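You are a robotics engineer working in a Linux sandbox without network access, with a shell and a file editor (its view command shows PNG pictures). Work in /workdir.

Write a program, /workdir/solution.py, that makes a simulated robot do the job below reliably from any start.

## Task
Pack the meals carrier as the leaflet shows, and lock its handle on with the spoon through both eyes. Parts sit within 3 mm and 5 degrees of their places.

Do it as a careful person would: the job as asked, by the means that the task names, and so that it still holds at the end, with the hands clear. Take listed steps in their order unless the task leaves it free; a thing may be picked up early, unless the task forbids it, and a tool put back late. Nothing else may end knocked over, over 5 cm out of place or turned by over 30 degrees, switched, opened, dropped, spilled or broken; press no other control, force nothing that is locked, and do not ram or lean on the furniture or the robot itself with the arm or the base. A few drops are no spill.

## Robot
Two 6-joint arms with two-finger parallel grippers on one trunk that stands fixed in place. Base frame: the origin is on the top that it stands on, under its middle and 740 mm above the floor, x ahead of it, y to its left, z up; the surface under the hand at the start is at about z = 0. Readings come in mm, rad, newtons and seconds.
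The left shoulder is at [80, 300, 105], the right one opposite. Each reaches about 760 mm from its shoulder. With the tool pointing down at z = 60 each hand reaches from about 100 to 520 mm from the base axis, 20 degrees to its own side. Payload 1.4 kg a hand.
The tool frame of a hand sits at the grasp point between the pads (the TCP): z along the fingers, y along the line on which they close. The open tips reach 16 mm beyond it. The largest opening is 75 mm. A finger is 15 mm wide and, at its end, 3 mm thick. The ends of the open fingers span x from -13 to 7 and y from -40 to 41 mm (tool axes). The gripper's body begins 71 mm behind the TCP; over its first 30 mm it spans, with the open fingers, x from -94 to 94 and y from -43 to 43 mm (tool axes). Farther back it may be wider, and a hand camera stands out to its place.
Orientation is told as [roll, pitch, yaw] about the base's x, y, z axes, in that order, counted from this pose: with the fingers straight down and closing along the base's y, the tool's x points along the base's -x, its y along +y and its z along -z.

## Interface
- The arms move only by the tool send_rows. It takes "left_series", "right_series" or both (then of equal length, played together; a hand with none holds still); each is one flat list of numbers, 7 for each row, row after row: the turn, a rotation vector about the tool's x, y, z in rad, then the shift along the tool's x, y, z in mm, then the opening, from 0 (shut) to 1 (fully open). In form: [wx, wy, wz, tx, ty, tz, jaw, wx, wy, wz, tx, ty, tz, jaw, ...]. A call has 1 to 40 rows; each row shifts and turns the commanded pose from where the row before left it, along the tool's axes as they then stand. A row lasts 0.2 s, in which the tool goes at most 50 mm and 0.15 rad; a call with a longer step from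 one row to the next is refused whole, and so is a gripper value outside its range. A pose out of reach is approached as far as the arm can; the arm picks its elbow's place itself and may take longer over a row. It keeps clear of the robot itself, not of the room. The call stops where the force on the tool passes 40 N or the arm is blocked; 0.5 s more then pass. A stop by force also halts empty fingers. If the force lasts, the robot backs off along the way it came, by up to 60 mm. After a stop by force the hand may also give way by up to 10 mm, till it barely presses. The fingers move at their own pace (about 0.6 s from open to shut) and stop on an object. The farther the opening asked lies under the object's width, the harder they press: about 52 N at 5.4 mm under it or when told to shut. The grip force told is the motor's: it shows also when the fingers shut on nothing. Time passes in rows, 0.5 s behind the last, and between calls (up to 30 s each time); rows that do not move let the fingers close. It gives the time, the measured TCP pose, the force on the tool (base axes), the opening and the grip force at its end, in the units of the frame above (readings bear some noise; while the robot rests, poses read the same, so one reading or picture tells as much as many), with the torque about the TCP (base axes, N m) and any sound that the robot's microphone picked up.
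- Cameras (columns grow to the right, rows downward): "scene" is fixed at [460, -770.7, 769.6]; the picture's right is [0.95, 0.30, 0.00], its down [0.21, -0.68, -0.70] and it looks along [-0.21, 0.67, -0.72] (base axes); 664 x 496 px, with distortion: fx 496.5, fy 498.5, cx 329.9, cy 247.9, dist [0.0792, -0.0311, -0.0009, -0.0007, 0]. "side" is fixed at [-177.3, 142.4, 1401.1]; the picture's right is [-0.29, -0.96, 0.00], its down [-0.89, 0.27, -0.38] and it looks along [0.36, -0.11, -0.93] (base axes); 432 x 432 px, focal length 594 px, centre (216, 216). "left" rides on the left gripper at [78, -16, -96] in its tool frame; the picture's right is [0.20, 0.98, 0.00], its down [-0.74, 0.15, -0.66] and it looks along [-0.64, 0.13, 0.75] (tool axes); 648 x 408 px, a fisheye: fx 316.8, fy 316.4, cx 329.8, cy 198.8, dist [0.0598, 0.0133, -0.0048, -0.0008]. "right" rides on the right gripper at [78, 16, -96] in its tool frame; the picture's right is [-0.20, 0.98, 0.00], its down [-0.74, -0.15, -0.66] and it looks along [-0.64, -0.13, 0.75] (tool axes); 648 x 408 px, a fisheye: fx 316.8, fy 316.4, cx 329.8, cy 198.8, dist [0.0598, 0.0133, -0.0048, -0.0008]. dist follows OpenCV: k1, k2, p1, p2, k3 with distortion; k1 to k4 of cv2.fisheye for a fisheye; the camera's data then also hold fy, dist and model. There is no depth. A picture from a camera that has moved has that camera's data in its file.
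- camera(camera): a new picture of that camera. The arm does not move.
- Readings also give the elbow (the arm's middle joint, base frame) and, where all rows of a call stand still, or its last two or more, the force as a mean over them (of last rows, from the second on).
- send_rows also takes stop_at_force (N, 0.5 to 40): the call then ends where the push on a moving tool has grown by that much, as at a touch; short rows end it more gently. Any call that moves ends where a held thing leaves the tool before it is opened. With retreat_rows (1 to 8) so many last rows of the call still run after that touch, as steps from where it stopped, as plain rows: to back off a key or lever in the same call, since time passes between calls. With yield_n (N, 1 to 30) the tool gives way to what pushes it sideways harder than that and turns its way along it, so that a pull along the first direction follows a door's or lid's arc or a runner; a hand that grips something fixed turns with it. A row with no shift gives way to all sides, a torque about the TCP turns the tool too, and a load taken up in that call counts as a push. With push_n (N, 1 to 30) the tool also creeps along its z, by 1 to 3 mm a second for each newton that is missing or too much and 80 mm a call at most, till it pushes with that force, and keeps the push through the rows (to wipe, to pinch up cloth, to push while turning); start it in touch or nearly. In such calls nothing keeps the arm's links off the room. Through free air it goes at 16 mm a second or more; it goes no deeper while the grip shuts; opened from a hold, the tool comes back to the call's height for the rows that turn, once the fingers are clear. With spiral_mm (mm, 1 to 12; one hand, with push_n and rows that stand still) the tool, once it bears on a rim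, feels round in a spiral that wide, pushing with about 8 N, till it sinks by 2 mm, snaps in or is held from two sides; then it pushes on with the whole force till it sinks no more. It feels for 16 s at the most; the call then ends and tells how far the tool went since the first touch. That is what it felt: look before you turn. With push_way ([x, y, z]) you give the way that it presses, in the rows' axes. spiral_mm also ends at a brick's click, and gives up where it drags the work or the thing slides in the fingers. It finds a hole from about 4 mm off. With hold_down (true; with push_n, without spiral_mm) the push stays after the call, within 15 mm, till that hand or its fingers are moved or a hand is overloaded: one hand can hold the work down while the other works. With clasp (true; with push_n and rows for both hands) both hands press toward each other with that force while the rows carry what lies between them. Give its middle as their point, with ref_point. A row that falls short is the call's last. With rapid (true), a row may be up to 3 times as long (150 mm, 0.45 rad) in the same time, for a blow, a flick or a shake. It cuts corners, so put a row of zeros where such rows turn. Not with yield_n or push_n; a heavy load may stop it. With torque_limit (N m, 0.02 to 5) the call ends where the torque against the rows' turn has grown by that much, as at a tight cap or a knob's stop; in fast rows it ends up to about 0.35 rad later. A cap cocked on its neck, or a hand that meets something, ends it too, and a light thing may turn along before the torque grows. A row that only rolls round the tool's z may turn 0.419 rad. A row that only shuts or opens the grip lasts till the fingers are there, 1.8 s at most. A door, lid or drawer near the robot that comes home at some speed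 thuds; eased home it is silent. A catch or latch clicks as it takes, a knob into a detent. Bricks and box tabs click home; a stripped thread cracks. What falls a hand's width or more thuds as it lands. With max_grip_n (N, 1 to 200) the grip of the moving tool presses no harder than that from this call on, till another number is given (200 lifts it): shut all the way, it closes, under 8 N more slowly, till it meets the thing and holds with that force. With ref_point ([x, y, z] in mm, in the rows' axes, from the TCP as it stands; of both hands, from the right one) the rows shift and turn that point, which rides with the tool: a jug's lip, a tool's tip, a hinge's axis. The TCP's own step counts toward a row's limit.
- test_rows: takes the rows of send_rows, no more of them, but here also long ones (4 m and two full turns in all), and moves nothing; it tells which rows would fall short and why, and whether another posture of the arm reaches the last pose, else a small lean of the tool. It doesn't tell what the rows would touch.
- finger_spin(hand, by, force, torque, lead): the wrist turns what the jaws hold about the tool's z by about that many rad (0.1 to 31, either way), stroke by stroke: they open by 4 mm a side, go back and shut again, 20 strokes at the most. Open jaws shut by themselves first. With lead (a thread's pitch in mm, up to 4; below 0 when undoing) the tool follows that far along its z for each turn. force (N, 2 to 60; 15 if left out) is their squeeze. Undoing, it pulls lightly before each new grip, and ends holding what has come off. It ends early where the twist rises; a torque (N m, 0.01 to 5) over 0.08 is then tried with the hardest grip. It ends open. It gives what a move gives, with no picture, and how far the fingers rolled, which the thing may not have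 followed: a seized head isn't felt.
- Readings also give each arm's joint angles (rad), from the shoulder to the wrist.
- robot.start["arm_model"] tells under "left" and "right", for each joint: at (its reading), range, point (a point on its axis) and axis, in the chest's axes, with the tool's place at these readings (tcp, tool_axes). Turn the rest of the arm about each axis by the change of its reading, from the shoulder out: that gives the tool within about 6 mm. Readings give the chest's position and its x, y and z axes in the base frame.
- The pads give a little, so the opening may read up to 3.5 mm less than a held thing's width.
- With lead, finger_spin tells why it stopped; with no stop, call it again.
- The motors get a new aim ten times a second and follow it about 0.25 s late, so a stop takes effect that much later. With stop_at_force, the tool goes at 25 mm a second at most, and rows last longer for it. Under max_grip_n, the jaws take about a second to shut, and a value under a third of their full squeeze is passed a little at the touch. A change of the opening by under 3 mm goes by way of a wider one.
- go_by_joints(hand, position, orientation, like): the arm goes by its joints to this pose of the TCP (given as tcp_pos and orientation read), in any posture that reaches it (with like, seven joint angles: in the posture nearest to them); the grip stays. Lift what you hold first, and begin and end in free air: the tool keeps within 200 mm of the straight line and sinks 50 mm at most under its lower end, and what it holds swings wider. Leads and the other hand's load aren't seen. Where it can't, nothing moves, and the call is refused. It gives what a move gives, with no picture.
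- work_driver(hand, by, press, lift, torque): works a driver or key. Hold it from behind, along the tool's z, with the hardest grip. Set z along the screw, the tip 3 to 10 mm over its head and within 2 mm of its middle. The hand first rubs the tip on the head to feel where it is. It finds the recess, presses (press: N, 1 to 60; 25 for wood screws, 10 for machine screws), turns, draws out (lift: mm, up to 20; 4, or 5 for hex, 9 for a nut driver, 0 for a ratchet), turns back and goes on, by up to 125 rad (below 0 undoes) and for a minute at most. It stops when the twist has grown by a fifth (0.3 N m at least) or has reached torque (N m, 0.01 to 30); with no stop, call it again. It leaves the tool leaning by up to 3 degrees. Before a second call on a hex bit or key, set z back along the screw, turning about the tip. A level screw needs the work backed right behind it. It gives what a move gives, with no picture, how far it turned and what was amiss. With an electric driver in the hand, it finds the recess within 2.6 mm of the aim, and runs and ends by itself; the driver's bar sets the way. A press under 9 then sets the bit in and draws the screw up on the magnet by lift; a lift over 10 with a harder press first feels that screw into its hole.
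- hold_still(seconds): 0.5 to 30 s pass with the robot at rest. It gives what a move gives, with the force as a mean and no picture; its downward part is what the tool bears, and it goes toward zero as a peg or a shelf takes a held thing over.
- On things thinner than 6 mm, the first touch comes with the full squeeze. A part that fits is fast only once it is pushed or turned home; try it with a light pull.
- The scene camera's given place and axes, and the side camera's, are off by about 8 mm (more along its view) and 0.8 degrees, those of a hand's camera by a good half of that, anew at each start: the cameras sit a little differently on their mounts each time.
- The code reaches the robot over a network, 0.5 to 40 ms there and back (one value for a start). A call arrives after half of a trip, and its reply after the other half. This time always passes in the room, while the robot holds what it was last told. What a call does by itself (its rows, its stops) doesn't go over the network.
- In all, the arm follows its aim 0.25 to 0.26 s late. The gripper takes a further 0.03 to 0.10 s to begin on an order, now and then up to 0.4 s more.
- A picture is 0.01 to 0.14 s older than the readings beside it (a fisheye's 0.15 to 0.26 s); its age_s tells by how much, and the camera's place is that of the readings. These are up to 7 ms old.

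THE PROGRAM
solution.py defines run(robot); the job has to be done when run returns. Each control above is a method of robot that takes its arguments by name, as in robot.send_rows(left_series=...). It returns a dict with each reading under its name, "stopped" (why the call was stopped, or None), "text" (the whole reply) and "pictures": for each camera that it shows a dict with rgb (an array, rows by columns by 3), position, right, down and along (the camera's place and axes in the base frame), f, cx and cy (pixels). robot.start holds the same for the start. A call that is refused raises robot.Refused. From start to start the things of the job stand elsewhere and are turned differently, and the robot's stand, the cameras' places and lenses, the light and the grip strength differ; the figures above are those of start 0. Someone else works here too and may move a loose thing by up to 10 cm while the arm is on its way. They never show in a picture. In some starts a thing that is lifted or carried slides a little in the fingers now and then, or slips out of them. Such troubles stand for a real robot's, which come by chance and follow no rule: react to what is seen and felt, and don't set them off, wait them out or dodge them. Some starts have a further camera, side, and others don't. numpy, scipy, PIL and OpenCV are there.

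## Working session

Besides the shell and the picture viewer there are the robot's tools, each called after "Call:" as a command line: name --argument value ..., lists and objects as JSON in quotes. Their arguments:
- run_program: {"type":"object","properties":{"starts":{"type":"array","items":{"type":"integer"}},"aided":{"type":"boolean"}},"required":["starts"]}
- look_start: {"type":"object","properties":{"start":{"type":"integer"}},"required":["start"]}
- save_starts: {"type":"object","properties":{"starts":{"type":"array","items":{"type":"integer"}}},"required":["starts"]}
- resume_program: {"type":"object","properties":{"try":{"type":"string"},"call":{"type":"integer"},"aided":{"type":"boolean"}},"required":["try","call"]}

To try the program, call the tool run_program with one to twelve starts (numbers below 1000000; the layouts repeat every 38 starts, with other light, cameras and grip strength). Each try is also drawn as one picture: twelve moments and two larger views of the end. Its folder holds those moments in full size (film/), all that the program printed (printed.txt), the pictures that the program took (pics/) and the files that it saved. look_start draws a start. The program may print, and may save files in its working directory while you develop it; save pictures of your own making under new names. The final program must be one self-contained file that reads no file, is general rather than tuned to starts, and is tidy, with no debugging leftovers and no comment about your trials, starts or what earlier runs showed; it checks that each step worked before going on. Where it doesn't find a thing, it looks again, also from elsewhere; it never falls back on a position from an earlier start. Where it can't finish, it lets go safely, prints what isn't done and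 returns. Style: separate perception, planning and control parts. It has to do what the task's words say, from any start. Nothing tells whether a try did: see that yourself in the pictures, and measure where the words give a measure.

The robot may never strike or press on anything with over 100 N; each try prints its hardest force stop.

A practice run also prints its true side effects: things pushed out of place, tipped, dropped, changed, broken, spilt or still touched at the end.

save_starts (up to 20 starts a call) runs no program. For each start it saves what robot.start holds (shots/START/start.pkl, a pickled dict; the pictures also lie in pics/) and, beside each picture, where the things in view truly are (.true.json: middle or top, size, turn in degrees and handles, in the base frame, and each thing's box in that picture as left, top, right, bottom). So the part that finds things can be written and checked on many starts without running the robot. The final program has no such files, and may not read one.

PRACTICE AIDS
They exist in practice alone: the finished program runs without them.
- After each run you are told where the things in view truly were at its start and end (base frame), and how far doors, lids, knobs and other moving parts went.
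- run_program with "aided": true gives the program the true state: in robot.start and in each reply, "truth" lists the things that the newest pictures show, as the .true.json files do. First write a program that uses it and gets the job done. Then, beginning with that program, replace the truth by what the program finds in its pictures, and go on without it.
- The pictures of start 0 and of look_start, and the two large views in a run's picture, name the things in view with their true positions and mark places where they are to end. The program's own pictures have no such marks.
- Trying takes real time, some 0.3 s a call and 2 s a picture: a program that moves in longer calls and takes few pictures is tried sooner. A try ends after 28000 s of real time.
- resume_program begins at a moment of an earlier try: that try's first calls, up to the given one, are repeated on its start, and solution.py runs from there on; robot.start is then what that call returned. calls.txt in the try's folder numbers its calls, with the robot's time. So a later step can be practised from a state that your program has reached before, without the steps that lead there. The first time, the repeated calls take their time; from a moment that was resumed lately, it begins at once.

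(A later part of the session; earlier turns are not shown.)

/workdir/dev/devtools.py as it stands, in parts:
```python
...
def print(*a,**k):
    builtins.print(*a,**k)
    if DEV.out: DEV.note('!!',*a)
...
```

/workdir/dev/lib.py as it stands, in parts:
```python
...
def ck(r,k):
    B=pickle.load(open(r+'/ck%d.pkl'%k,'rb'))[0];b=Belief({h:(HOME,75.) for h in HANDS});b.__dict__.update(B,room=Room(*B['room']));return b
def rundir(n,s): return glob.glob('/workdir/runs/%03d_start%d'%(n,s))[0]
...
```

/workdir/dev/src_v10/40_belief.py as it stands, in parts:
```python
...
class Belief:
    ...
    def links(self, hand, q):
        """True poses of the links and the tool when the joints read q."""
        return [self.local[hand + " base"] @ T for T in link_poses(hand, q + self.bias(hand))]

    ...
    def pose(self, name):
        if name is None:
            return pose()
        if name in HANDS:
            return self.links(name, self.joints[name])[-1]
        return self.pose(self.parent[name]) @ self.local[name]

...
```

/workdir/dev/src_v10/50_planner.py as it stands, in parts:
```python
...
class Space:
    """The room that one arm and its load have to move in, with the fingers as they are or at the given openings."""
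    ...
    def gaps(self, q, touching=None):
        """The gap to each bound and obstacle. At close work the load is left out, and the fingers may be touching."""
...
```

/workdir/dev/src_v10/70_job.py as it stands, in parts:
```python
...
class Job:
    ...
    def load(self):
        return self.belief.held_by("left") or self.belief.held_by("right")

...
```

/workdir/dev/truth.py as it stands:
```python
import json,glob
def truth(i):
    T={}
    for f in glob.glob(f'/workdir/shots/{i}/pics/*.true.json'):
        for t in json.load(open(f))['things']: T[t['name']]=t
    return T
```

```bash
cd /workdir && export OMP_NUM_THREADS=1 OPENBLAS_NUM_THREADS=1 && cat > dev/t.py <<'E'
exec(open('/workdir/dev/lib.py').read())
r=rundir(27,172);L=pickle.load(open(r+'/log.pkl','rb'))[0]
for l in L:
    if l[1]=='left' and 985<l[0]<1050: print(l[0],l[2],(l[3]-l[2]).round(2),l[4])
b=ck(r,16);S=Space(b,'left');print([o[0][:4] for o in S.obstacles]);print(S.gaps(b.joints['left']).round());print([T[:3,3].round() for T in b.links('left',b.joints['left'])],b.pose('left camera')[:3,3])
ims=[cv2.resize(cv2.imread(r+'/v%03d.jpg'%k),(648,408)) for k in (194,195)];cv2.imwrite('dev/a.png',np.hstack(ims))
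E
python dev/t.py; grep -h "SEATED spoon" runs/02[5-7]*/trace.txt | sed 's/\[ */[/g' | awk '{printf "%s/%s ", $5,$13}' | tr -d '[-'; echo; W=100 dev/tr 27 170 1400 1480 | grep "held\|SEAT"; W=100 dev/tr 27 172 1036 1290 | grep "gate\|held\|SEAT"
```

```text
987.0 [ 0.28 -0.07  1.57  1.42  0.91  1.82] [ 0.01 -0.   -0.    0.    0.01  0.01] [-0.3, 0.3, 0.0]
991.6 [ 1.8  -0.92  2.39  1.08  2.45  1.82] [ 0.01 -0.   -0.01 -0.01  0.   -0.09] [2.8, -0.5, -0.4]
1014.4 [ 0.11 -0.65  1.85  1.39  1.33  1.5 ] [ 0.02 -0.01  0.   -0.    0.02  0.01] [0.1, -0.8, -0.3]
1019.5 [ 1.85 -0.87  2.09  1.39  2.51  0.89] [ 0.02  0.01 -0.01 -0.06  0.01  0.01] [1.2, 0.3, 0.2]
1030.1 [ 0.11 -0.65  1.85  1.39  1.33  1.5 ] [ 0.01 -0.01  0.    0.01  0.01  0.03] [0.4, -0.7, 0.9]
1036.0 [ 1.85 -0.87  2.09  1.39  2.51  0.89] [ 0.01 -0.    0.   -0.07 -0.01 -0.06] [-0.4, 0.2, -0.3]
1036.7 [ 1.86 -0.87  2.09  1.32  2.5   0.84] [ 0.02  0.   -0.   -0.01  0.01  0.02] [1.4, -0.2, -0.4]
['fram', 'rice', 'dal ', 'curr', 'empt', 'cup', 'lid', 'hand', 'spoo', 'rest', 'leaf', 'mast', 'foot', 'foot']
[148. 679.  50. 597.  40.  40.  40.  40.  40.  40.  40.  36.  40.  40.  40.  40.  40.  40.  63.  64.]
[array([ 36., 300., 107.]), array([ 30., 281., 107.]), array([ 85., 476., 276.]), array([ 23., 277., 417.]), array([ 10., 230., 361.]), array([ 10., 230., 361.]), array([103., 140., 248.])] [ -2.04 198.99 220.17]
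18.2/18.9 18.2/18.4 18.9/18.8 20.1/19.8 18.4/19.1 19.5/17.7 19.5/19.4 19.2/19.7 20.8/20.2 18.8/19.4 19.4/18.7 18.8/19.4 19.0/18.9 18.5/18.4 18.9/18.4 21.7/20. 20.8/20. 19.0/18.4 17.8/18.4 18.8/19. 19.5/18.7 18.1/18.7 15.8/16.8 17.4/16.8 18.2/18. 16.1/17.5 17.7/17.5 18.8/18.4 18.7/19.1 
1436 held [-19.9 -0.5 180.0 | 0.6 -0.1 y179.9]
1471 SEATED spoon 1.06 [-15.8 0.0 178.0 | -0.0 0.0 y-179.5] true [-16.8 0.4 201. ] 0 [233.0, 153.0, 
1080 gate [-1.1 -0. -0.9] 10
1106 gate [-0.5 -1.9 1. ] 7
1126 gate [-1.6 0.3 -0.1] 2
1144 gate [-2.2 0.3 -4.2] 12
1166 gate [ 5.3 -0.3 -5.6] 12
1180 gate [ 1.4 -1.3 -3.2] 24
1197 held [22.1 0.6 177.9 | -0.8 -0.4 y0.3]
1214 gate [ 3.7 -0.2 -0.3] 5
1231 held [17.5 -0.4 180.2 | -0.2 0.0 y-0.1]
1260 SEATED spoon 1.37 [16.1 -2.9 178.0 | -0.0 -0.0 y2.0] true [-17.5 0.4 201. ] 0 [180.0, 99.0, 110
1279 SEATED spoon 0.52 [17.7 -0.8 178.1 | -0.0 -0.0 y-0.5] true [-17.5 0.4 201. ] 0 [180.0, 99.0, 11
```

```bash
cd /workdir && wc -l src/*.py && cat src/70_job.py
```

```text
   205 src/10_geometry.py
   282 src/20_models.py
   193 src/30_pictures.py
   210 src/40_belief.py
   118 src/42_sight.py
   309 src/44_finder.py
   280 src/50_planner.py
   253 src/52_grasps.py
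   177 src/54_layout.py
   153 src/60_control.py
   403 src/70_job.py
  2583 total
# =============================================================================
# Control: looking, picking and delivering with both arms
# =============================================================================

TIPPING = 0.2  # what is let go at a greater tilt has to be found anew


class Crew:
    """The two arms with their cameras. Every step is checked, and raises a Setback if it has not worked."""

    def __init__(self, robot):
        self.robot = robot
        self.belief = Belief(read_arms(robot.start))
        self.arms = {hand: Arm(robot, self.belief, hand) for hand in HANDS}
        self.lens = Picture(robot.start["pictures"]["left"])  # to foresee what a picture will show
        self.hold = None  # how the last part lay in the fingers when they closed
        self.attempts = 0  # at gates, since then

    def travel(self, hand, q):
        arm = self.arms[hand]
        arm.anchor()
        if np.abs(q - arm.posture).max() > 0.01:
            arm.follow(Space(self.belief, hand).path(q))

    def go_home(self, hand):
        self.travel(hand, HOME)
        if self.arms[hand].opening < FULL_GAP:
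            self.arms[hand].set_opening(FULL_GAP)

    # ---- looking ----

    def snap(self, hand):
        reply = self.robot.camera(camera=hand)
        return View(hand, Picture(reply["pictures"][hand]), self.belief.readings)

    def check(self, hands, names, others=()):
        """Look with these hands. The named things have to show where they should be, the others not to be gone."""
        belief, views = self.belief, [self.snap(hand) for hand in hands]
        for name in names:
            admit_disturbance(belief, name, 0.12)
        for name in sorted(dict.fromkeys([*names, *others]), key=lambda name: belief.parent[name] in HANDS):
            parent = belief.parent[name]
            seen = observe(belief, views, name, loose=name in names or parent != "frame")
            if seen is False and parent != "frame" or name in names and not seen:
                if parent is None:
                    belief.forget(name)
                raise Setback(f"the {name} does not show where it should be")

    def watch(self, hand, stations, names, others):
        """As check, with both hands, while this one goes from station to station. The last picture decides."""
        for count, q in enumerate(stations, 1):
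            with contextlib.suppress(NoPath):
                self.travel(hand, q)
                if count < len(stations):
                    views = [self.snap(hand)]
                    for name in [*others, *names[::-1]]:
                        observe(self.belief, views, name, loose=False)
        self.check((OTHER[hand], hand), names, others)

    def neighbours(self, T):
        belief = self.belief
        return [name for name in belief.things
                if belief.parent[name] is None and gap_between(belief.pose(name), T)[0] < 280]

    def scan(self, corners, rounds, merits):
        """Look over a region for what is missing, from ever new places, so many a round; gives the views."""
        belief, places, covered, views = self.belief, grid(corners, 22, 25), 0, []
        hands = [hand for hand in HANDS if not belief.held_by(hand)]
        for hand in hands:
            self.arms[hand].follow(Space(belief, hand).way_up(), rest=0)
        for hand in hands:
            self.go_home(hand)
            views.append(self.snap(hand))
            observe_fingers(belief, views[-1])
            covered += coverage(belief, hand, self.lens, places)
        for count in rounds:
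            for hand in hands * count:
                with contextlib.suppress(NoPath):
                    self.travel(hand, lookout(Space(belief, hand), self.lens, places, covered))
                views.append(self.snap(hand))
                covered += coverage(belief, hand, self.lens, places)
            find_missing(belief, views, corners, merits)
            if not belief.missing:
                break
        return views

    def search(self):
        """Find what is missing: from where the hands are, then around its last place, then all over the table."""
        belief = self.belief
        if belief.room == UNSEEN_ROOM:
            views = self.scan(TABLE_CORNERS, (6, 3), (SURE, LIKELY))
            gauge(belief, views)
            find_missing(belief, views, TABLE_CORNERS, (FAIR,), askew=True)
        else:
            regions = [(TABLE_CORNERS, (5,))]
            last = np.array([belief.local[name][:2, 3] for name in belief.missing if name in belief.local])
            if len(last):
                regions.insert(0, (np.array([last.min(0) - 220, last.max(0) + 220]), (1, 2)))
            find_missing(belief, [self.snap(hand) for hand in HANDS], regions[0][0], (SURE - 0.08,))
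            for corners, rounds in regions:
                if belief.missing:
                    views = self.scan(corners, rounds, (SURE,))
                    find_missing(belief, views, corners, (FAIR,), askew=True)
                    find_missing(belief, views, corners, (LIKELY,))
        DEV.found(self)  # DEV
        if belief.missing and not belief.askew:  # what lies askew may cover the rest
            raise Setback("not found: " + ", ".join(belief.missing))
        belief.open_room()

    # ---- handling ----

    def _bring(self, hand, base, T, point=(0, 0, 0), manner=BRISK):
        """Advance till the part in the fingers, or else the tool, has this pose in a thing's axes."""
        grip = self.belief.relation(self.belief.held_by(hand) or hand, hand)[0]
        self.arms[hand].advance(self.belief.pose(base) @ T @ grip, apply(inverse(grip), point), manner)

    def _pass(self, hand, base, gate, look, arrival_error=None):
        """Creep up to a gate and go through it if the pictures show that it is met; else back off and try anew."""
        belief, aim, blocks = self.belief, gate, 0
        for attempt in range(9):
            lenience = 1 + 0.07 * attempt
            if belief.held_by(hand) == "spoon":
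                foresee_droop(belief, self.hold, self.attempts)
            self.attempts += 1
            self._bring(hand, base, aim.start, gate.point, BACK if attempt else BRISK)
            self._bring(hand, base, aim.pose, gate.point, CREEP)
            look()
            if gate_error(aim, belief.relation(base, belief.held_by(hand) or hand)[0]) > lenience**2:
                continue
            try:
                if gate.beyond is not None:
                    self._bring(hand, base, aim.beyond, gate.point, PUSH)
                if arrival_error is None or arrival_error() < lenience:
                    return
            except Blocked:
                DEV.note("  BLOCKED")  # DEV
                blocks += 1
                aim = regate(gate, blocks)
        raise Setback(f"the {hand} hand does not come into line")

    def pick(self, name, place):
        """Take a part so that it can be brought to a place, or to its seat."""
        belief = self.belief
        hand, grasp, way, _ = plan_whole_transfer(belief, name, place).pick
        arm, planned = self.arms[hand], belief.pose(name)
        stops = [inverse(planned) @ T @ grasp.grip for T in way]
        belief.tried.append((hand, belief.joints_for(hand, planned @ stops[-1])))
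        self.go_home(OTHER[hand])
        arm.opening = belief.gap[hand] = opening_for(belief, name, grasp)
        self.travel(hand, belief.joints_for(hand, planned @ stops[0]))
        self.check([hand], [], [name] + self.neighbours(planned))
        if np.greater(gap_between(planned, belief.pose(name)), (10, 0.12)).any():
            raise Setback(f"the {name} has moved")
        for T in stops[:-1]:
            self._bring(hand, name, T)
            arm.mark()
        approach = gate_before(stops[-1], unit((stops[-1] - stops[-2])[:3, 3]), 0, 2.0, None)
        if belief.parent[name] == "frame":
            self._pass(hand, name, approach, lambda: self.check([hand], [], ["frame", name]))
        else:
            self._bring(hand, name, blend(*stops, 0.46))
            self.check([hand], [], [name])
            self._pass(hand, name, approach, lambda: self.check([hand], [name]))
        arm.set_opening(grasp.width + 6)
        gap = arm.set_opening(0)
        DEV.note("%s grip %.1f" % (hand, gap))  # DEV
        if gap < EMPTY_GAP or abs(gap - grasp.width) > 5:
            arm.set_opening(max(gap, grasp.width) + leeway(name))
            admit_disturbance(belief, name)
            if belief.parent[name] is None:
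                belief.forget(name)
            raise Setback(f"the fingers did not close on the {name}")
        belief.attach(name, hand)
        self.hold, self.attempts = belief.local[name], 0
        belief.loosen(name, (2, 2, 2, *((0.012, 0.025, 0.04) if name == "spoon" else [0.055] * 3)), inverse(self.hold))
        arm.bear(True)
        arm.withdraw()
        self.check([hand], [], [name])

    def deliver(self, name, place):
        """Bring the part in the fingers to a place on the table, or to its seat, and let go of it there."""
        belief, hand = self.belief, self.belief.parent[name]
        arm, base, grip = self.arms[hand], "frame" if place is None else None, inverse(belief.local[name])
        way, _ = plan_delivery(belief, name, place)
        DEV.note("cost %.1f" % _)  # DEV
        if way is None or not (base or is_free(belief, name, place)):
            self.set_down(name)
            raise Setback(f"there was no way for the {name} as it was held")
        names, others = ([name, base], LANDMARKS[name]) if base else ([name], self.neighbours(place))
        stops = [inverse(belief.pose(base)) @ T for T in way]
        postures = [belief.joints_for(hand, T @ grip) for a, b in zip(way[:1] + way, way) for T in straight(a, b, 35)]

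        def look():
            self.watch(OTHER[hand], stations, names, others)

        def arrival_error():
            look()
            DEV.note("held " + ps(belief.relation(base, name)[0]))  # DEV
            return seat_error(belief, name) / 0.58 if base else gap_between(belief.pose(name), stops[-1])[0] / 5

        belief.tried.append((hand, postures[-1]))
        self.go_home(OTHER[hand])
        self.travel(hand, postures[0])
        groups = passages(name, stops, base)
        for gates in groups:
            T = belief.pose(base) @ (gates[0].pose if name == "spoon" else stops[-1])
            space = Space(belief.imagine(**{hand: belief.joints_for(hand, T @ grip)}), OTHER[hand])
            space.keep_off(postures)
            stations = [plan_station(belief, space, self.lens, names, apply(T, gates[-1].point), vantage)
                        for vantage in ((ABOVE, BESIDE) if base and name == "spoon" else (ASLANT,))]
            if not arm.trail:
                look()
                self._bring(hand, base, stops[0])
            for gate in gates:
                arm.mark()
                self._pass(hand, base, gate, look, arrival_error if gate is groups[-1][-1] else None)
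        self.let_go(name, base)
        arm.advance(straight(arm.wanted, belief.links(hand, arm.trail[-1])[-1], 20)[0], manner=CREEP)
        arm.withdraw(1)
        look()
        arm.withdraw()

    def set_down(self, name):
        """Put the held part on a free spot, by feel. If it has no way there as it lies now, it goes as gripped."""
        belief, hand = self.belief, self.belief.parent[name]
        arm, way = self.arms[hand], plan_parking(belief, name)
        if way is None:
            belief.local[name] = self.hold
            way = plan_parking(belief, name)
        if way is None:
            raise Setback(f"there is no place to put the {name} down")
        above, down = (belief.joints_for(hand, T @ inverse(belief.local[name])) for T in way)
        belief.tried.append((hand, down))
        self.go_home(OTHER[hand])
        self.travel(hand, above)
        self.check([hand], [], self.neighbours(way[-1]))
        arm.mark()
        with contextlib.suppress(Blocked):
            self._bring(hand, None, shift(z=-PRESS) @ way[-1], manner=CREEP)
        self.let_go(name, None)
        arm.withdraw()

    def let_go(self, name, base):
        belief, hand = self.belief, self.belief.parent[name]
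        self.arms[hand].bear(False)
        belief.attach(name, base)
        belief.loosen(name, (2, 2, 3, 0.04, 0.04, 0.03))
        if base is None and tilt_of(belief.pose(name)) > TIPPING:
            belief.forget(name)
        elif base is None or name == "spoon":
            belief.stand(name, SEAT_HEIGHT[name] - SPOON_PLAY if base else 0)
        self.arms[hand].set_opening(belief.gap[hand] + leeway(name))

    def recover(self):
        """After a setback: find out what the fingers still hold, and get the hands out of tight places."""
        belief = self.belief
        for hand, arm in self.arms.items():
            name = belief.held_by(hand)
            if name and arm.set_opening(0) < EMPTY_GAP:
                self._note_fall(name)
                arm.set_opening(18)
            arm.anchor()
            arm.withdraw()

    def _note_fall(self, name):
        """A part that has left the fingers above its seat is expected there, any other has to be sought."""
        belief = self.belief
        belief.forget(name)
        if name in SEAT_HEIGHT and "frame" in belief.things:
            T = inverse(belief.pose("frame")) @ belief.local[name]
            if np.linalg.norm(T[:2, 3]) < (45 if name == "spoon" else 20):
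                belief.put(name, upright(T, SEAT_HEIGHT[name]), np.zeros(6), "frame")
                admit_disturbance(belief, name)

    def inspect(self, name):
        """Look at a part in the frame with each hand in turn."""
        belief = self.belief
        admit_disturbance(belief, name, 0.5)
        verdicts = []
        for hand in HANDS:
            self.go_home(OTHER[hand])
            point = apply(belief.pose(name), 20 * UP)
            self.travel(hand, plan_station(belief, Space(belief, hand), self.lens, [name, "frame"], point))
            views = [self.snap(hand)]
            observe(belief, views, "frame")
            verdicts.append(observe(belief, views, name))
        if not any(verdicts):
            belief.forget(name)
            raise Setback(f"the {name} is not in the frame")


# =============================================================================
# The job
# =============================================================================

PATIENCE = 10  # setbacks without a part being packed


class Job:
    """Packs part after part, and starts from what it then sees after each setback."""

    def __init__(self, robot):
        self.crew = Crew(robot)
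        self.belief = self.crew.belief
        self.to_pack = list(PACKING_ORDER)
        self.moves = []  # each a part with its place on the table, or with None for its seat
        self.setbacks = self.deliveries = self.layouts = 0

    @property
    def load(self):
        return self.belief.held_by("left") or self.belief.held_by("right")

    def work(self):
        while self.to_pack and self.setbacks < PATIENCE:
            try:
                self._step()
            except Setback as setback:
                print("Setback:", setback)
                self.setbacks += 1
                self.moves = self.moves[:1] if self.load else []

    def _step(self):
        belief, crew, due = self.belief, self.crew, self.to_pack[0]
        DEV.checkpoint(self)  # DEV
        crew.recover()
        layout_upset = "frame" in belief.missing and "frame" not in belief.parent.values()
        if self.load and self.setbacks > PATIENCE // 2:
            self._unload()
        covered = belief.askew or self.load and not set(belief.missing) & set(belief.local)
        if belief.missing and not covered:
            self.moves = self.moves[:1] if self.load else []
            crew.search()
        if belief.parent.get(due) == "frame":
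            crew.inspect(due)
            if self._accept(due):
                return
        if self.load and (self.deliveries >= 3 or layout_upset):
            self._unload()
        self._plan()
        name, place = self.moves[0]
        DEV.errand(name, place)  # DEV
        if not self.load:
            self.deliveries = 0
            crew.pick(name, place)
        if place is not None and tilt_of(place) > TIPPING:
            self._unload()
            raise Setback(f"the {name} has yet to be seen upright")
        self.deliveries += 1
        crew.deliver(name, place)
        del self.moves[0], belief.tried[:]
        self.layouts += name == "frame" and not self.moves
        if place is None and not self._accept(name):
            raise Setback(f"the {name} does not sit right")

    def _unload(self):
        self.crew.set_down(self.load)
        self.moves = []

    def _plan(self):
        belief, due = self.belief, self.to_pack[0]
        if not self.moves and belief.askew:
            name = max(belief.askew, key=lambda name: belief.pose(name)[2, 3])
            spot = plan_righting(belief, name)
            if spot is None:
                belief.forget(name)
                raise Setback(f"no hand can stand the {name} up")
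            self.moves = [(name, spot)]
        if not self.moves and "frame" not in belief.parent.values():
            self.moves = plan_layout(belief, reluctance=1 + 2 * self.layouts)
        if not self.moves:
            self.moves = [(due, plan_stopover(belief, due)[0])]

    def _accept(self, name):
        """Count a part as packed if it sits well within the tolerance, or after setbacks just within it."""
        DEV.seated(self, name)  # DEV
        seated = seat_error(self.belief, name) < min(1.0, 0.82 + 0.05 * self.setbacks)
        if seated:
            self.to_pack.remove(name)
            self.setbacks = 0
        return seated

    def finish(self):
        """Put down what is still held, take the hands away and tell what is left undone."""
        crew = self.crew
        for _ in range(3):
            with contextlib.suppress(Setback):
                crew.recover()
                if self.load:
                    crew.set_down(self.load)
                for hand in HANDS:
                    crew.go_home(hand)
                break
        print("Not packed: " + ", ".join(self.to_pack) if self.to_pack else "The carrier is packed and locked.")


def run(robot):
    job = Job(robot)
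    try:
        job.work()
    except Exception as error:  # whatever has gone wrong, the hands still have to let go and get clear
        print("Stopped by", repr(error))
        DEV.note(traceback.format_exc())  # DEV
    job.finish()
```

```bash
cd /workdir && cat src/44_finder.py
```

```text
# =============================================================================
# Perception: finding things on the table
# =============================================================================

CELL, TILE = 3.0, 110.0
TABLE_CORNERS = np.array([(30.0, -690.0), (790.0, 790.0)])
# Redness and yellowness of what a thing holds or is made of, and how far above its foot that is seen.
TINTS = {"dal tin": (0.11, 0.27, 23), "curry tin": (0.33, 0.1, 22), "cup": (0.33, 0.06, 24),
         "rice tin": (0.01, 0.03, 25), "empty tin": (0, 0.02, 25), "lid": (0, 0.02, 8), "frame": (0, 0.02, 5)}
SEARCH_ORDER = ("dal tin", "curry tin", "cup", "leaflet", "handle", "rest", "spoon",
                "frame", "lid", "empty tin", "rice tin")
MOST_TILT = {"spoon": 0.4, "cup": 3.2, "handle": 3.2}
QUARTER_TURN = np.float32([[0, -1], [1, 0]])
SURE, FAIR, LIKELY = 0.72, 0.58, 0.55  # merits of a find


def grid(corners, cell, height=0.0):
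    xs, ys = (np.arange(low, high, cell) for low, high in corners.T)
    return np.stack(np.meshgrid(xs, ys, [height], indexing="ij"), -1)[:, :, 0]


def table_in_view(belief, hand, picture, places):
    """Which places of a grid a picture shows past the robot, the leaflet and the packed tins."""
    tall = {"leaflet", *(name for name in TINS if belief.parent.get(name) == "frame")}
    points = apply(inverse(belief.pose(hand + " camera")), places).reshape(-1, 3)
    shown = in_view(belief, hand, picture, points, set(SHAPES) - tall)
    return shown.reshape(places.shape[:2]).astype(np.float32)


def tint_match(rgb, name):
    red, green, blue = np.moveaxis(rgb.astype(np.float32), -1, 0)
    total, (redness, yellowness, _) = red + green + blue + 15, TINTS[name]
    miss = np.hypot((red - green) / total - redness, (green - blue) / total - yellowness)
    return np.exp(-0.5 * (miss / (0.05 + 0.2 * np.hypot(redness, yellowness))) ** 2)


class Overlay:
    """A picture laid over a grid on the table, to try a shape at every place at once."""

    def __init__(self, belief, view, places):
        belief.track(view.readings)
        self.picture, self.to_camera = view.picture, inverse(belief.pose(view.hand + " camera"))
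        self.places = places
        shown = table_in_view(belief, view.hand, view.picture, self.places[1::3, 1::3] + 20 * UP)
        self.shown = cv2.resize(shown, self.places.shape[1::-1])

    def _pixels(self, height):
        """The grid's pixels at a height. They vary smoothly, so only every third one is projected."""
        sparse = self.picture.project(apply(self.to_camera, self.places[1::3, 1::3] + height * UP))
        return cv2.resize(sparse.astype(np.float32), self.places.shape[1::-1])

    def _edge_maps(self, height, tangents):
        """For each direction, where such an edge at this height stands out from its surroundings, in percent."""
        pixels = self._pixels(height)
        index = self.picture.index_of(pixels)
        normals = np.stack([*np.gradient(pixels, axis=(0, 1)), self._pixels(height + CELL) - pixels]) @ QUARTER_TURN
        for tangent in tangents:
            near = self.picture.edge_nearness(index, np.tensordot(tangent.astype(np.float32), normals, 1), 4.5)
            yield np.rint(100 * (near - cv2.blur(near, (15, 15)))).astype(np.int16)

    def guesses(self, name, stances, allowed):
        """The two places where the thing fits best, each as score and pose."""
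        shape = SHAPES[name]
        chosen = np.linspace(0, len(shape.points) - 1, 48).astype(int)
        points = np.vstack([apply(stance, shape.points[chosen]) for stance in stances])
        tangents = np.vstack([shape.tangents[chosen] @ stance[:3, :3].T for stance in stances])
        headings = np.rint(np.arctan2(tangents[:, 1], tangents[:, 0]) / np.pi * EDGE_BINS)
        headings[np.abs(tangents[:, 2]) >= 0.99] = 0
        kinds = np.c_[tangents[:, 2].round(1), headings % np.where(tangents[:, 2], 2 * EDGE_BINS, EDGE_BINS)]
        totals = np.zeros((len(stances), *self.shown.shape), np.int16)
        for height in np.unique(points[:, 2].round()):
            level = np.flatnonzero(points[:, 2].round() == height)
            _, firsts, kind_of = np.unique(kinds[level], axis=0, return_index=True, return_inverse=True)
            maps = list(self._edge_maps(height, tangents[level[firsts]]))
            for k, kind in zip(level, kind_of.ravel()):
                cells = np.rint(points[k, :2] / CELL).astype(int)
                source, target = (tuple(slice(max(0, c), max(0, n + c)) for c, n in zip(sign * cells, self.shown.shape))
                                  for sign in (1, -1))
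                totals[k // len(chosen)][target] += maps[kind][source]
        window = (int(shape.radius / CELL) | 1,) * 2
        score = totals.max(0) / (100 * len(chosen)) * np.minimum(1, 1.6 * cv2.blur(self.shown, window)) * allowed
        if name in TINTS:
            colours = self.picture.sample(self.picture.rgb, self._pixels(TINTS[name][2]))
            score *= 0.2 + cv2.blur(tint_match(colours, name), window)
        for _ in range(2):
            cell = np.unravel_index(score.argmax(), score.shape)
            yield score[cell], pose(p=self.places[cell]) @ stances[totals[(slice(None), *cell)].argmax()]
            score[np.linalg.norm(self.places - self.places[cell], axis=-1) < 30] = 0


def stances(belief, name):
    """The ways a thing may stand at one place of the table. The leaflet faces the robot."""
    shape = SHAPES[name]
    low, high = (-2.1, -1.05) if name == "leaflet" else (0, shape.symmetry + 1e-6)
    lying = SPOON_LYING if name == "spoon" and "rest" in belief.things else pose()
    return [pose(rot_z(yaw)) @ lying for yaw in np.arange(low, high, 6 / shape.radius)]


def looks_right(belief, views, name):
    """Whether a thing has its colour, and a pale tin its filling, unless it is covered or upside down."""
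    if name not in TINTS or name in belief.parent.values() or tilt_of(belief.pose(name)) > np.pi - 0.15:
        return True
    tints, signs = [], []
    for view in views:
        belief.track(view.readings)
        picture, seen_pose = view.picture, belief.relation(view.hand + " camera", name)[0]
        eye = inverse(seen_pose)[:3, 3]

        def shown(edges):
            return edges[in_view(belief, view.hand, picture, apply(seen_pose, edges[:, :3]), [name])
                         & ~SHAPES[name].solids[0].hides(edges[:, :3], eye) & (edges[:, 2] < eye[2])]

        face, floor = shown(circle(0.6 * SHAPES[name].radius, TINTS[name][2], 24)), shown(circle(TIN_BORE, 2.5, 36))
        floor = floor[(unit(floor[:, :3] - eye) * unit(floor[:, :3])).sum(1) > 0.16]
        if len(face):
            tints += list(tint_match(picture.colours(apply(seen_pose, face[:, :3])), name))
        if len(floor):
            signs += list(bareness(picture, seen_pose, floor))
    DEV.looks(name, tints, signs)  # DEV
    if name in ("rice tin", "empty tin") and (len(signs) < 6 or (np.median(signs) > 0) != (name == "empty tin")):
        return False
    return len(tints) >= 8 and np.mean(tints) > 0.3


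def bareness(picture, seen_pose, floor):
    """Positive where a tin shows its floor's sharp edge, negative where bright rice hides the lower wall."""
    outline = Outline(picture, seen_pose, floor[:, :3], floor[:, 3:])
    offset, strength, _ = picture.edges_across(outline.pixels, outline.normals, 0.8)
    lower, upper = (picture.colours(apply(seen_pose, floor[:, :3] + height * UP)).sum(1) + 15 for height in (8, 27))
    return np.minimum(strength * (np.abs(offset) < 1.5), 12) / 6 - 1 - 6 * np.log(lower / upper)


def weigh(belief, views, name, guess, spread):
    """Try a guess from the first view against all of them: its merit, and the belief that it leads to."""
    trial, showing, seen, expected = copy.deepcopy(belief), [], 0.0, 0.0
    trial.put(name, guess, spread)
    for view in views:
        trial.track(view.readings)
        fit, H = match(trial, view, name)
        share = len(fit.points) / len(SHAPES[name].points)
        if share > 0.15 and fit.support > GOOD_SUPPORT:
            trial.absorb(H, fit.information, fit.pull, fit_noise(name))
            showing.append(view)
        if not showing:
            return 0.0, None
        share *= min(1.0, 450 / np.linalg.norm(fit.expected[:3, 3])) ** 2
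        seen, expected = seen + share * fit.support, expected + share
    if name == "spoon" and ("rest" in trial.missing or gap_between(trial.pose("rest"), trial.pose(name))[0] > 20):
        seen *= 0.78  # any straight line is much like a spoon
    return seen / (expected + 0.12) * looks_right(trial, showing, name), trial


def vacant(belief, places):
    """Which places are off the leaflet, and off the round things that have been found."""
    free = np.ones(places.shape[:-1], bool)
    for name in belief.things:
        local = apply(inverse(belief.pose(name)), places)
        if name == "leaflet":
            free &= SHAPES[name].distance(local) > 30
        elif name in TINTS and belief.parent[name] is None:
            free &= np.linalg.norm(local[..., :2], axis=-1) > SHAPES[name].radius + 10
    return free


def table_guesses(belief, views, name, corners):
    """Likely places of a thing, each as score, pose and view. The spoon and its rest are first sought at each other."""
    partner = {"spoon": "rest", "rest": "spoon"}.get(name)
    if partner in belief.things and belief.parent[partner] is None:
        for view, turn in itertools.product(views, (0, np.pi)):
            belief.track(view.readings)
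            if match(belief, view, partner)[0].support > SURE:
                yield 1.0, upright(belief.pose(partner), 0) @ pose(rot_z(turn)), view
    places = grid(np.rint(corners / (3 * CELL)) * 3 * CELL, CELL)
    allowed = vacant(belief, places)
    guesses = [(score, guess, view) for view in views
               for score, guess in Overlay(belief, view, places).guesses(name, stances(belief, name), allowed)]
    yield from sorted(guesses, key=lambda entry: -entry[0])


def edge_score(cameras, edges, middles, turns, reach):
    """For many poses at once, how much better a shape's edges meet those of some pictures than crosswise ones do."""
    R, score = turns.as_matrix().transpose(0, 2, 1), 0
    lines, tangents = edges[:, :3] @ R + middles[:, None], edges[:, 3:6] @ R
    for picture, to_camera in cameras:
        points = rod_outline(lines, tangents, edges[:, 6:], inverse(to_camera)[:3, 3]) if edges[:, 6].any() else lines
        pixels = picture.project(apply(to_camera, points))
        along, index = picture.project(apply(to_camera, points + tangents)) - pixels, picture.index_of(pixels)
        score += picture.edge_nearness(index, along @ QUARTER_TURN, reach)
        score -= 0.6 * picture.edge_nearness(index, along, reach)
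    return score.mean(1) / len(cameras)


def tint_score(cameras, name, points, axes):
    """For many poses at once, how well the best of some pictures shows a thing's colour, if its top faces any."""
    scores = [np.where((unit(inverse(to_camera)[:3, 3] - points) * axes).sum(1) > 0.1,
                       tint_match(picture.colours(apply(to_camera, points)), name), -1)
              for picture, to_camera in cameras]
    return np.where(np.max(scores, 0) < 0, 0.5, np.max(scores, 0))


def random_turns(corners, count, most_tilt):
    """Orientations of a thing with these corners about its middle; in half of them it rests on a face."""
    planes, ups = ConvexHull(corners, qhull_options="QJ").equations, unit(RNG.normal(size=(count, 3)))
    ups[::2] = -planes[(ups[::2] @ planes[:, :3].T / planes[:, 3]).argmax(1), :3]
    yaws, tilts = RNG.uniform(0, 2 * np.pi, count), np.arccos(ups[:, 2].clip(-1, 1)) % most_tilt
    return Rotation.from_euler("ZYZ", np.c_[yaws, tilts, np.arctan2(ups[:, 1], -ups[:, 0])])


def breed_pose(belief, cameras, name, place):
    """The best score and pose, at any tilt, that a thing has on a tile of the table, by breeding random poses."""
    edges, count = SHAPES[name].fallen, 6000
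    edges, middle = edges[np.linspace(0, len(edges) - 1, 40).astype(int)], edges[:, :3].mean(0)
    edges[:, :3] -= middle

    def resting_heights(turns):
        return -(turns.as_matrix()[:, 2] @ edges[:, :3].T).min(1)

    turns = random_turns(SHAPES[name].fallen[:, :3] - middle, count, MOST_TILT.get(name, 1.8))
    heights = resting_heights(turns) + RNG.exponential(7, count)
    middles = np.c_[place[:2] + TILE * RNG.uniform(-0.5, 0.5, (count, 2)), heights]
    size, brood = np.linalg.norm(edges[:, :3], axis=1).mean(), 1
    for parents, reach in ((120, 14), (60, 11), (40, 9), (25, 7), (15, 6), (10, 5), (6, 4), (4, 4), (1, 3)):
        reach = min(reach, 0.3 * size)
        score = edge_score(cameras, edges, middles, turns, reach) * vacant(belief, middles)
        score /= 1 + ((middles[:, 2] - resting_heights(turns)) / (2 * size)) ** 2
        if name in TINTS:
            tops = middles + turns.apply(TINTS[name][2] * UP - middle)
            score *= 0.3 + tint_score(cameras, name, tops, turns.apply(UP))
        best = score.reshape(-1, brood).argmax(1) + np.arange(0, len(score), brood)
        best, brood = best[np.argsort(-score[best])[:parents]], 20 + 400 // parents
        winner = score[best[0]], pose(turns[best[0]].as_matrix(), middles[best[0]]) @ pose(p=-middle)
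        scatter = 0.6 * reach * np.tile(np.linspace(0, 1, brood) ** 0.5, parents)
        change = scatter[:, None] * RNG.normal(size=(len(scatter), 6))
        spins = np.outer(RNG.uniform(0, 2 * np.pi, len(change)) * (RNG.random(len(change)) < 0.3), UP)
        spins[::brood] = 0
        middles = middles[best.repeat(brood)] + change[:, :3]
        turns = turns[best.repeat(brood)] * Rotation.from_rotvec(change[:, 3:] / size) * Rotation.from_rotvec(spins)
    return winner


def askew_guesses(belief, views, name, corners):
    """Likely poses of a thing that leans or lies, each as score, pose and view."""
    tiles, cameras, clearness, guesses = grid(corners + TILE / 2, TILE, 40), [], [], []
    for view in views:
        belief.track(view.readings)
        cameras.append((view.picture, inverse(belief.pose(view.hand + " camera"))))
        distances = np.linalg.norm(apply(cameras[-1][1], tiles), axis=-1)
        clearness.append((table_in_view(belief, view.hand, view.picture, tiles) / distances).ravel())
    for place, clear in zip(tiles.reshape(-1, 3), np.transpose(clearness)):
        best = [k for k in np.argsort(-clear)[:4] if clear[k] > 1 / 750]
        if len(best) > 1:
            score, guess = breed_pose(belief, [cameras[k] for k in best], name, place)
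            guesses.append((score * len(best) / (len(best) + 1), guess, views[best[0]]))
    return sorted(guesses, key=lambda entry: -entry[0])


def find(belief, views, name, corners, most, askew):
    """Search some views for a missing thing, and believe in it if a place has enough merit."""
    scene, best, tried = copy.deepcopy(belief), None, []
    turn = 0.08 if SHAPES[name].symmetry else 0
    guesses, spread = (askew_guesses, (6, 6, 6, 0.08, 0.08, turn)) if askew else (table_guesses, on_table(25, turn))
    for score, guess, view in guesses(scene, views, name, corners):
        if score > 0.08 and sum(np.less(gap_between(guess, T), (25, 1)).all() for T in tried) < 2:
            tried.append(guess)
            order = sorted(views, key=lambda other: (other is not view, other.hand != view.hand))
            merit, trial = weigh(scene, order, name, guess, spread)
            DEV.guess(name, score, guess, merit)  # DEV
            if merit > most:
                best, most = trial, merit
            if most > SURE and len(tried) > (name == "spoon") or len(tried) == 6:
                break
    if best:
        best.track(belief.readings)
        vars(belief).update(vars(best))
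        if askew:
            settle(belief, name)


def settle(belief, name):
    """What was sought at any tilt may stand upright after all, and the spoon at least lies on its flat side."""
    T, H = belief.relation(None, name)
    if name == "spoon":
        roll = np.array([0, 0, 0, 1e6, 0, 0])
        belief.absorb(H, np.diag(roll), -T[2, 1] * roll, 0)
    elif name not in belief.askew:
        belief.stand(name, 0)


def find_missing(belief, views, corners, merits, askew=False):
    """Sure finds come first: they gauge the arms, and no look-alike can take their places."""
    for merit, name in itertools.product(merits, SEARCH_ORDER):
        if name in belief.missing and (name in PARTS or not askew):
            find(belief, views, name, corners, merit, askew)


def gauge(belief, views):
    """The first finds were linearised far from the truth: weigh all their evidence anew."""
    readings, verdicts = belief.readings, {}
    belief.doubt_all()
    for view in views:
        belief.track(view.readings)
        observe_fingers(belief, view)
        for name in SEARCH_ORDER:
            seen = observe(belief, [view], name) if name in belief.things else None
            verdicts[name] = verdicts.get(name) if seen is None else seen
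    belief.track(readings)
    for name, seen in verdicts.items():
        if not seen:
            belief.forget(name)
```

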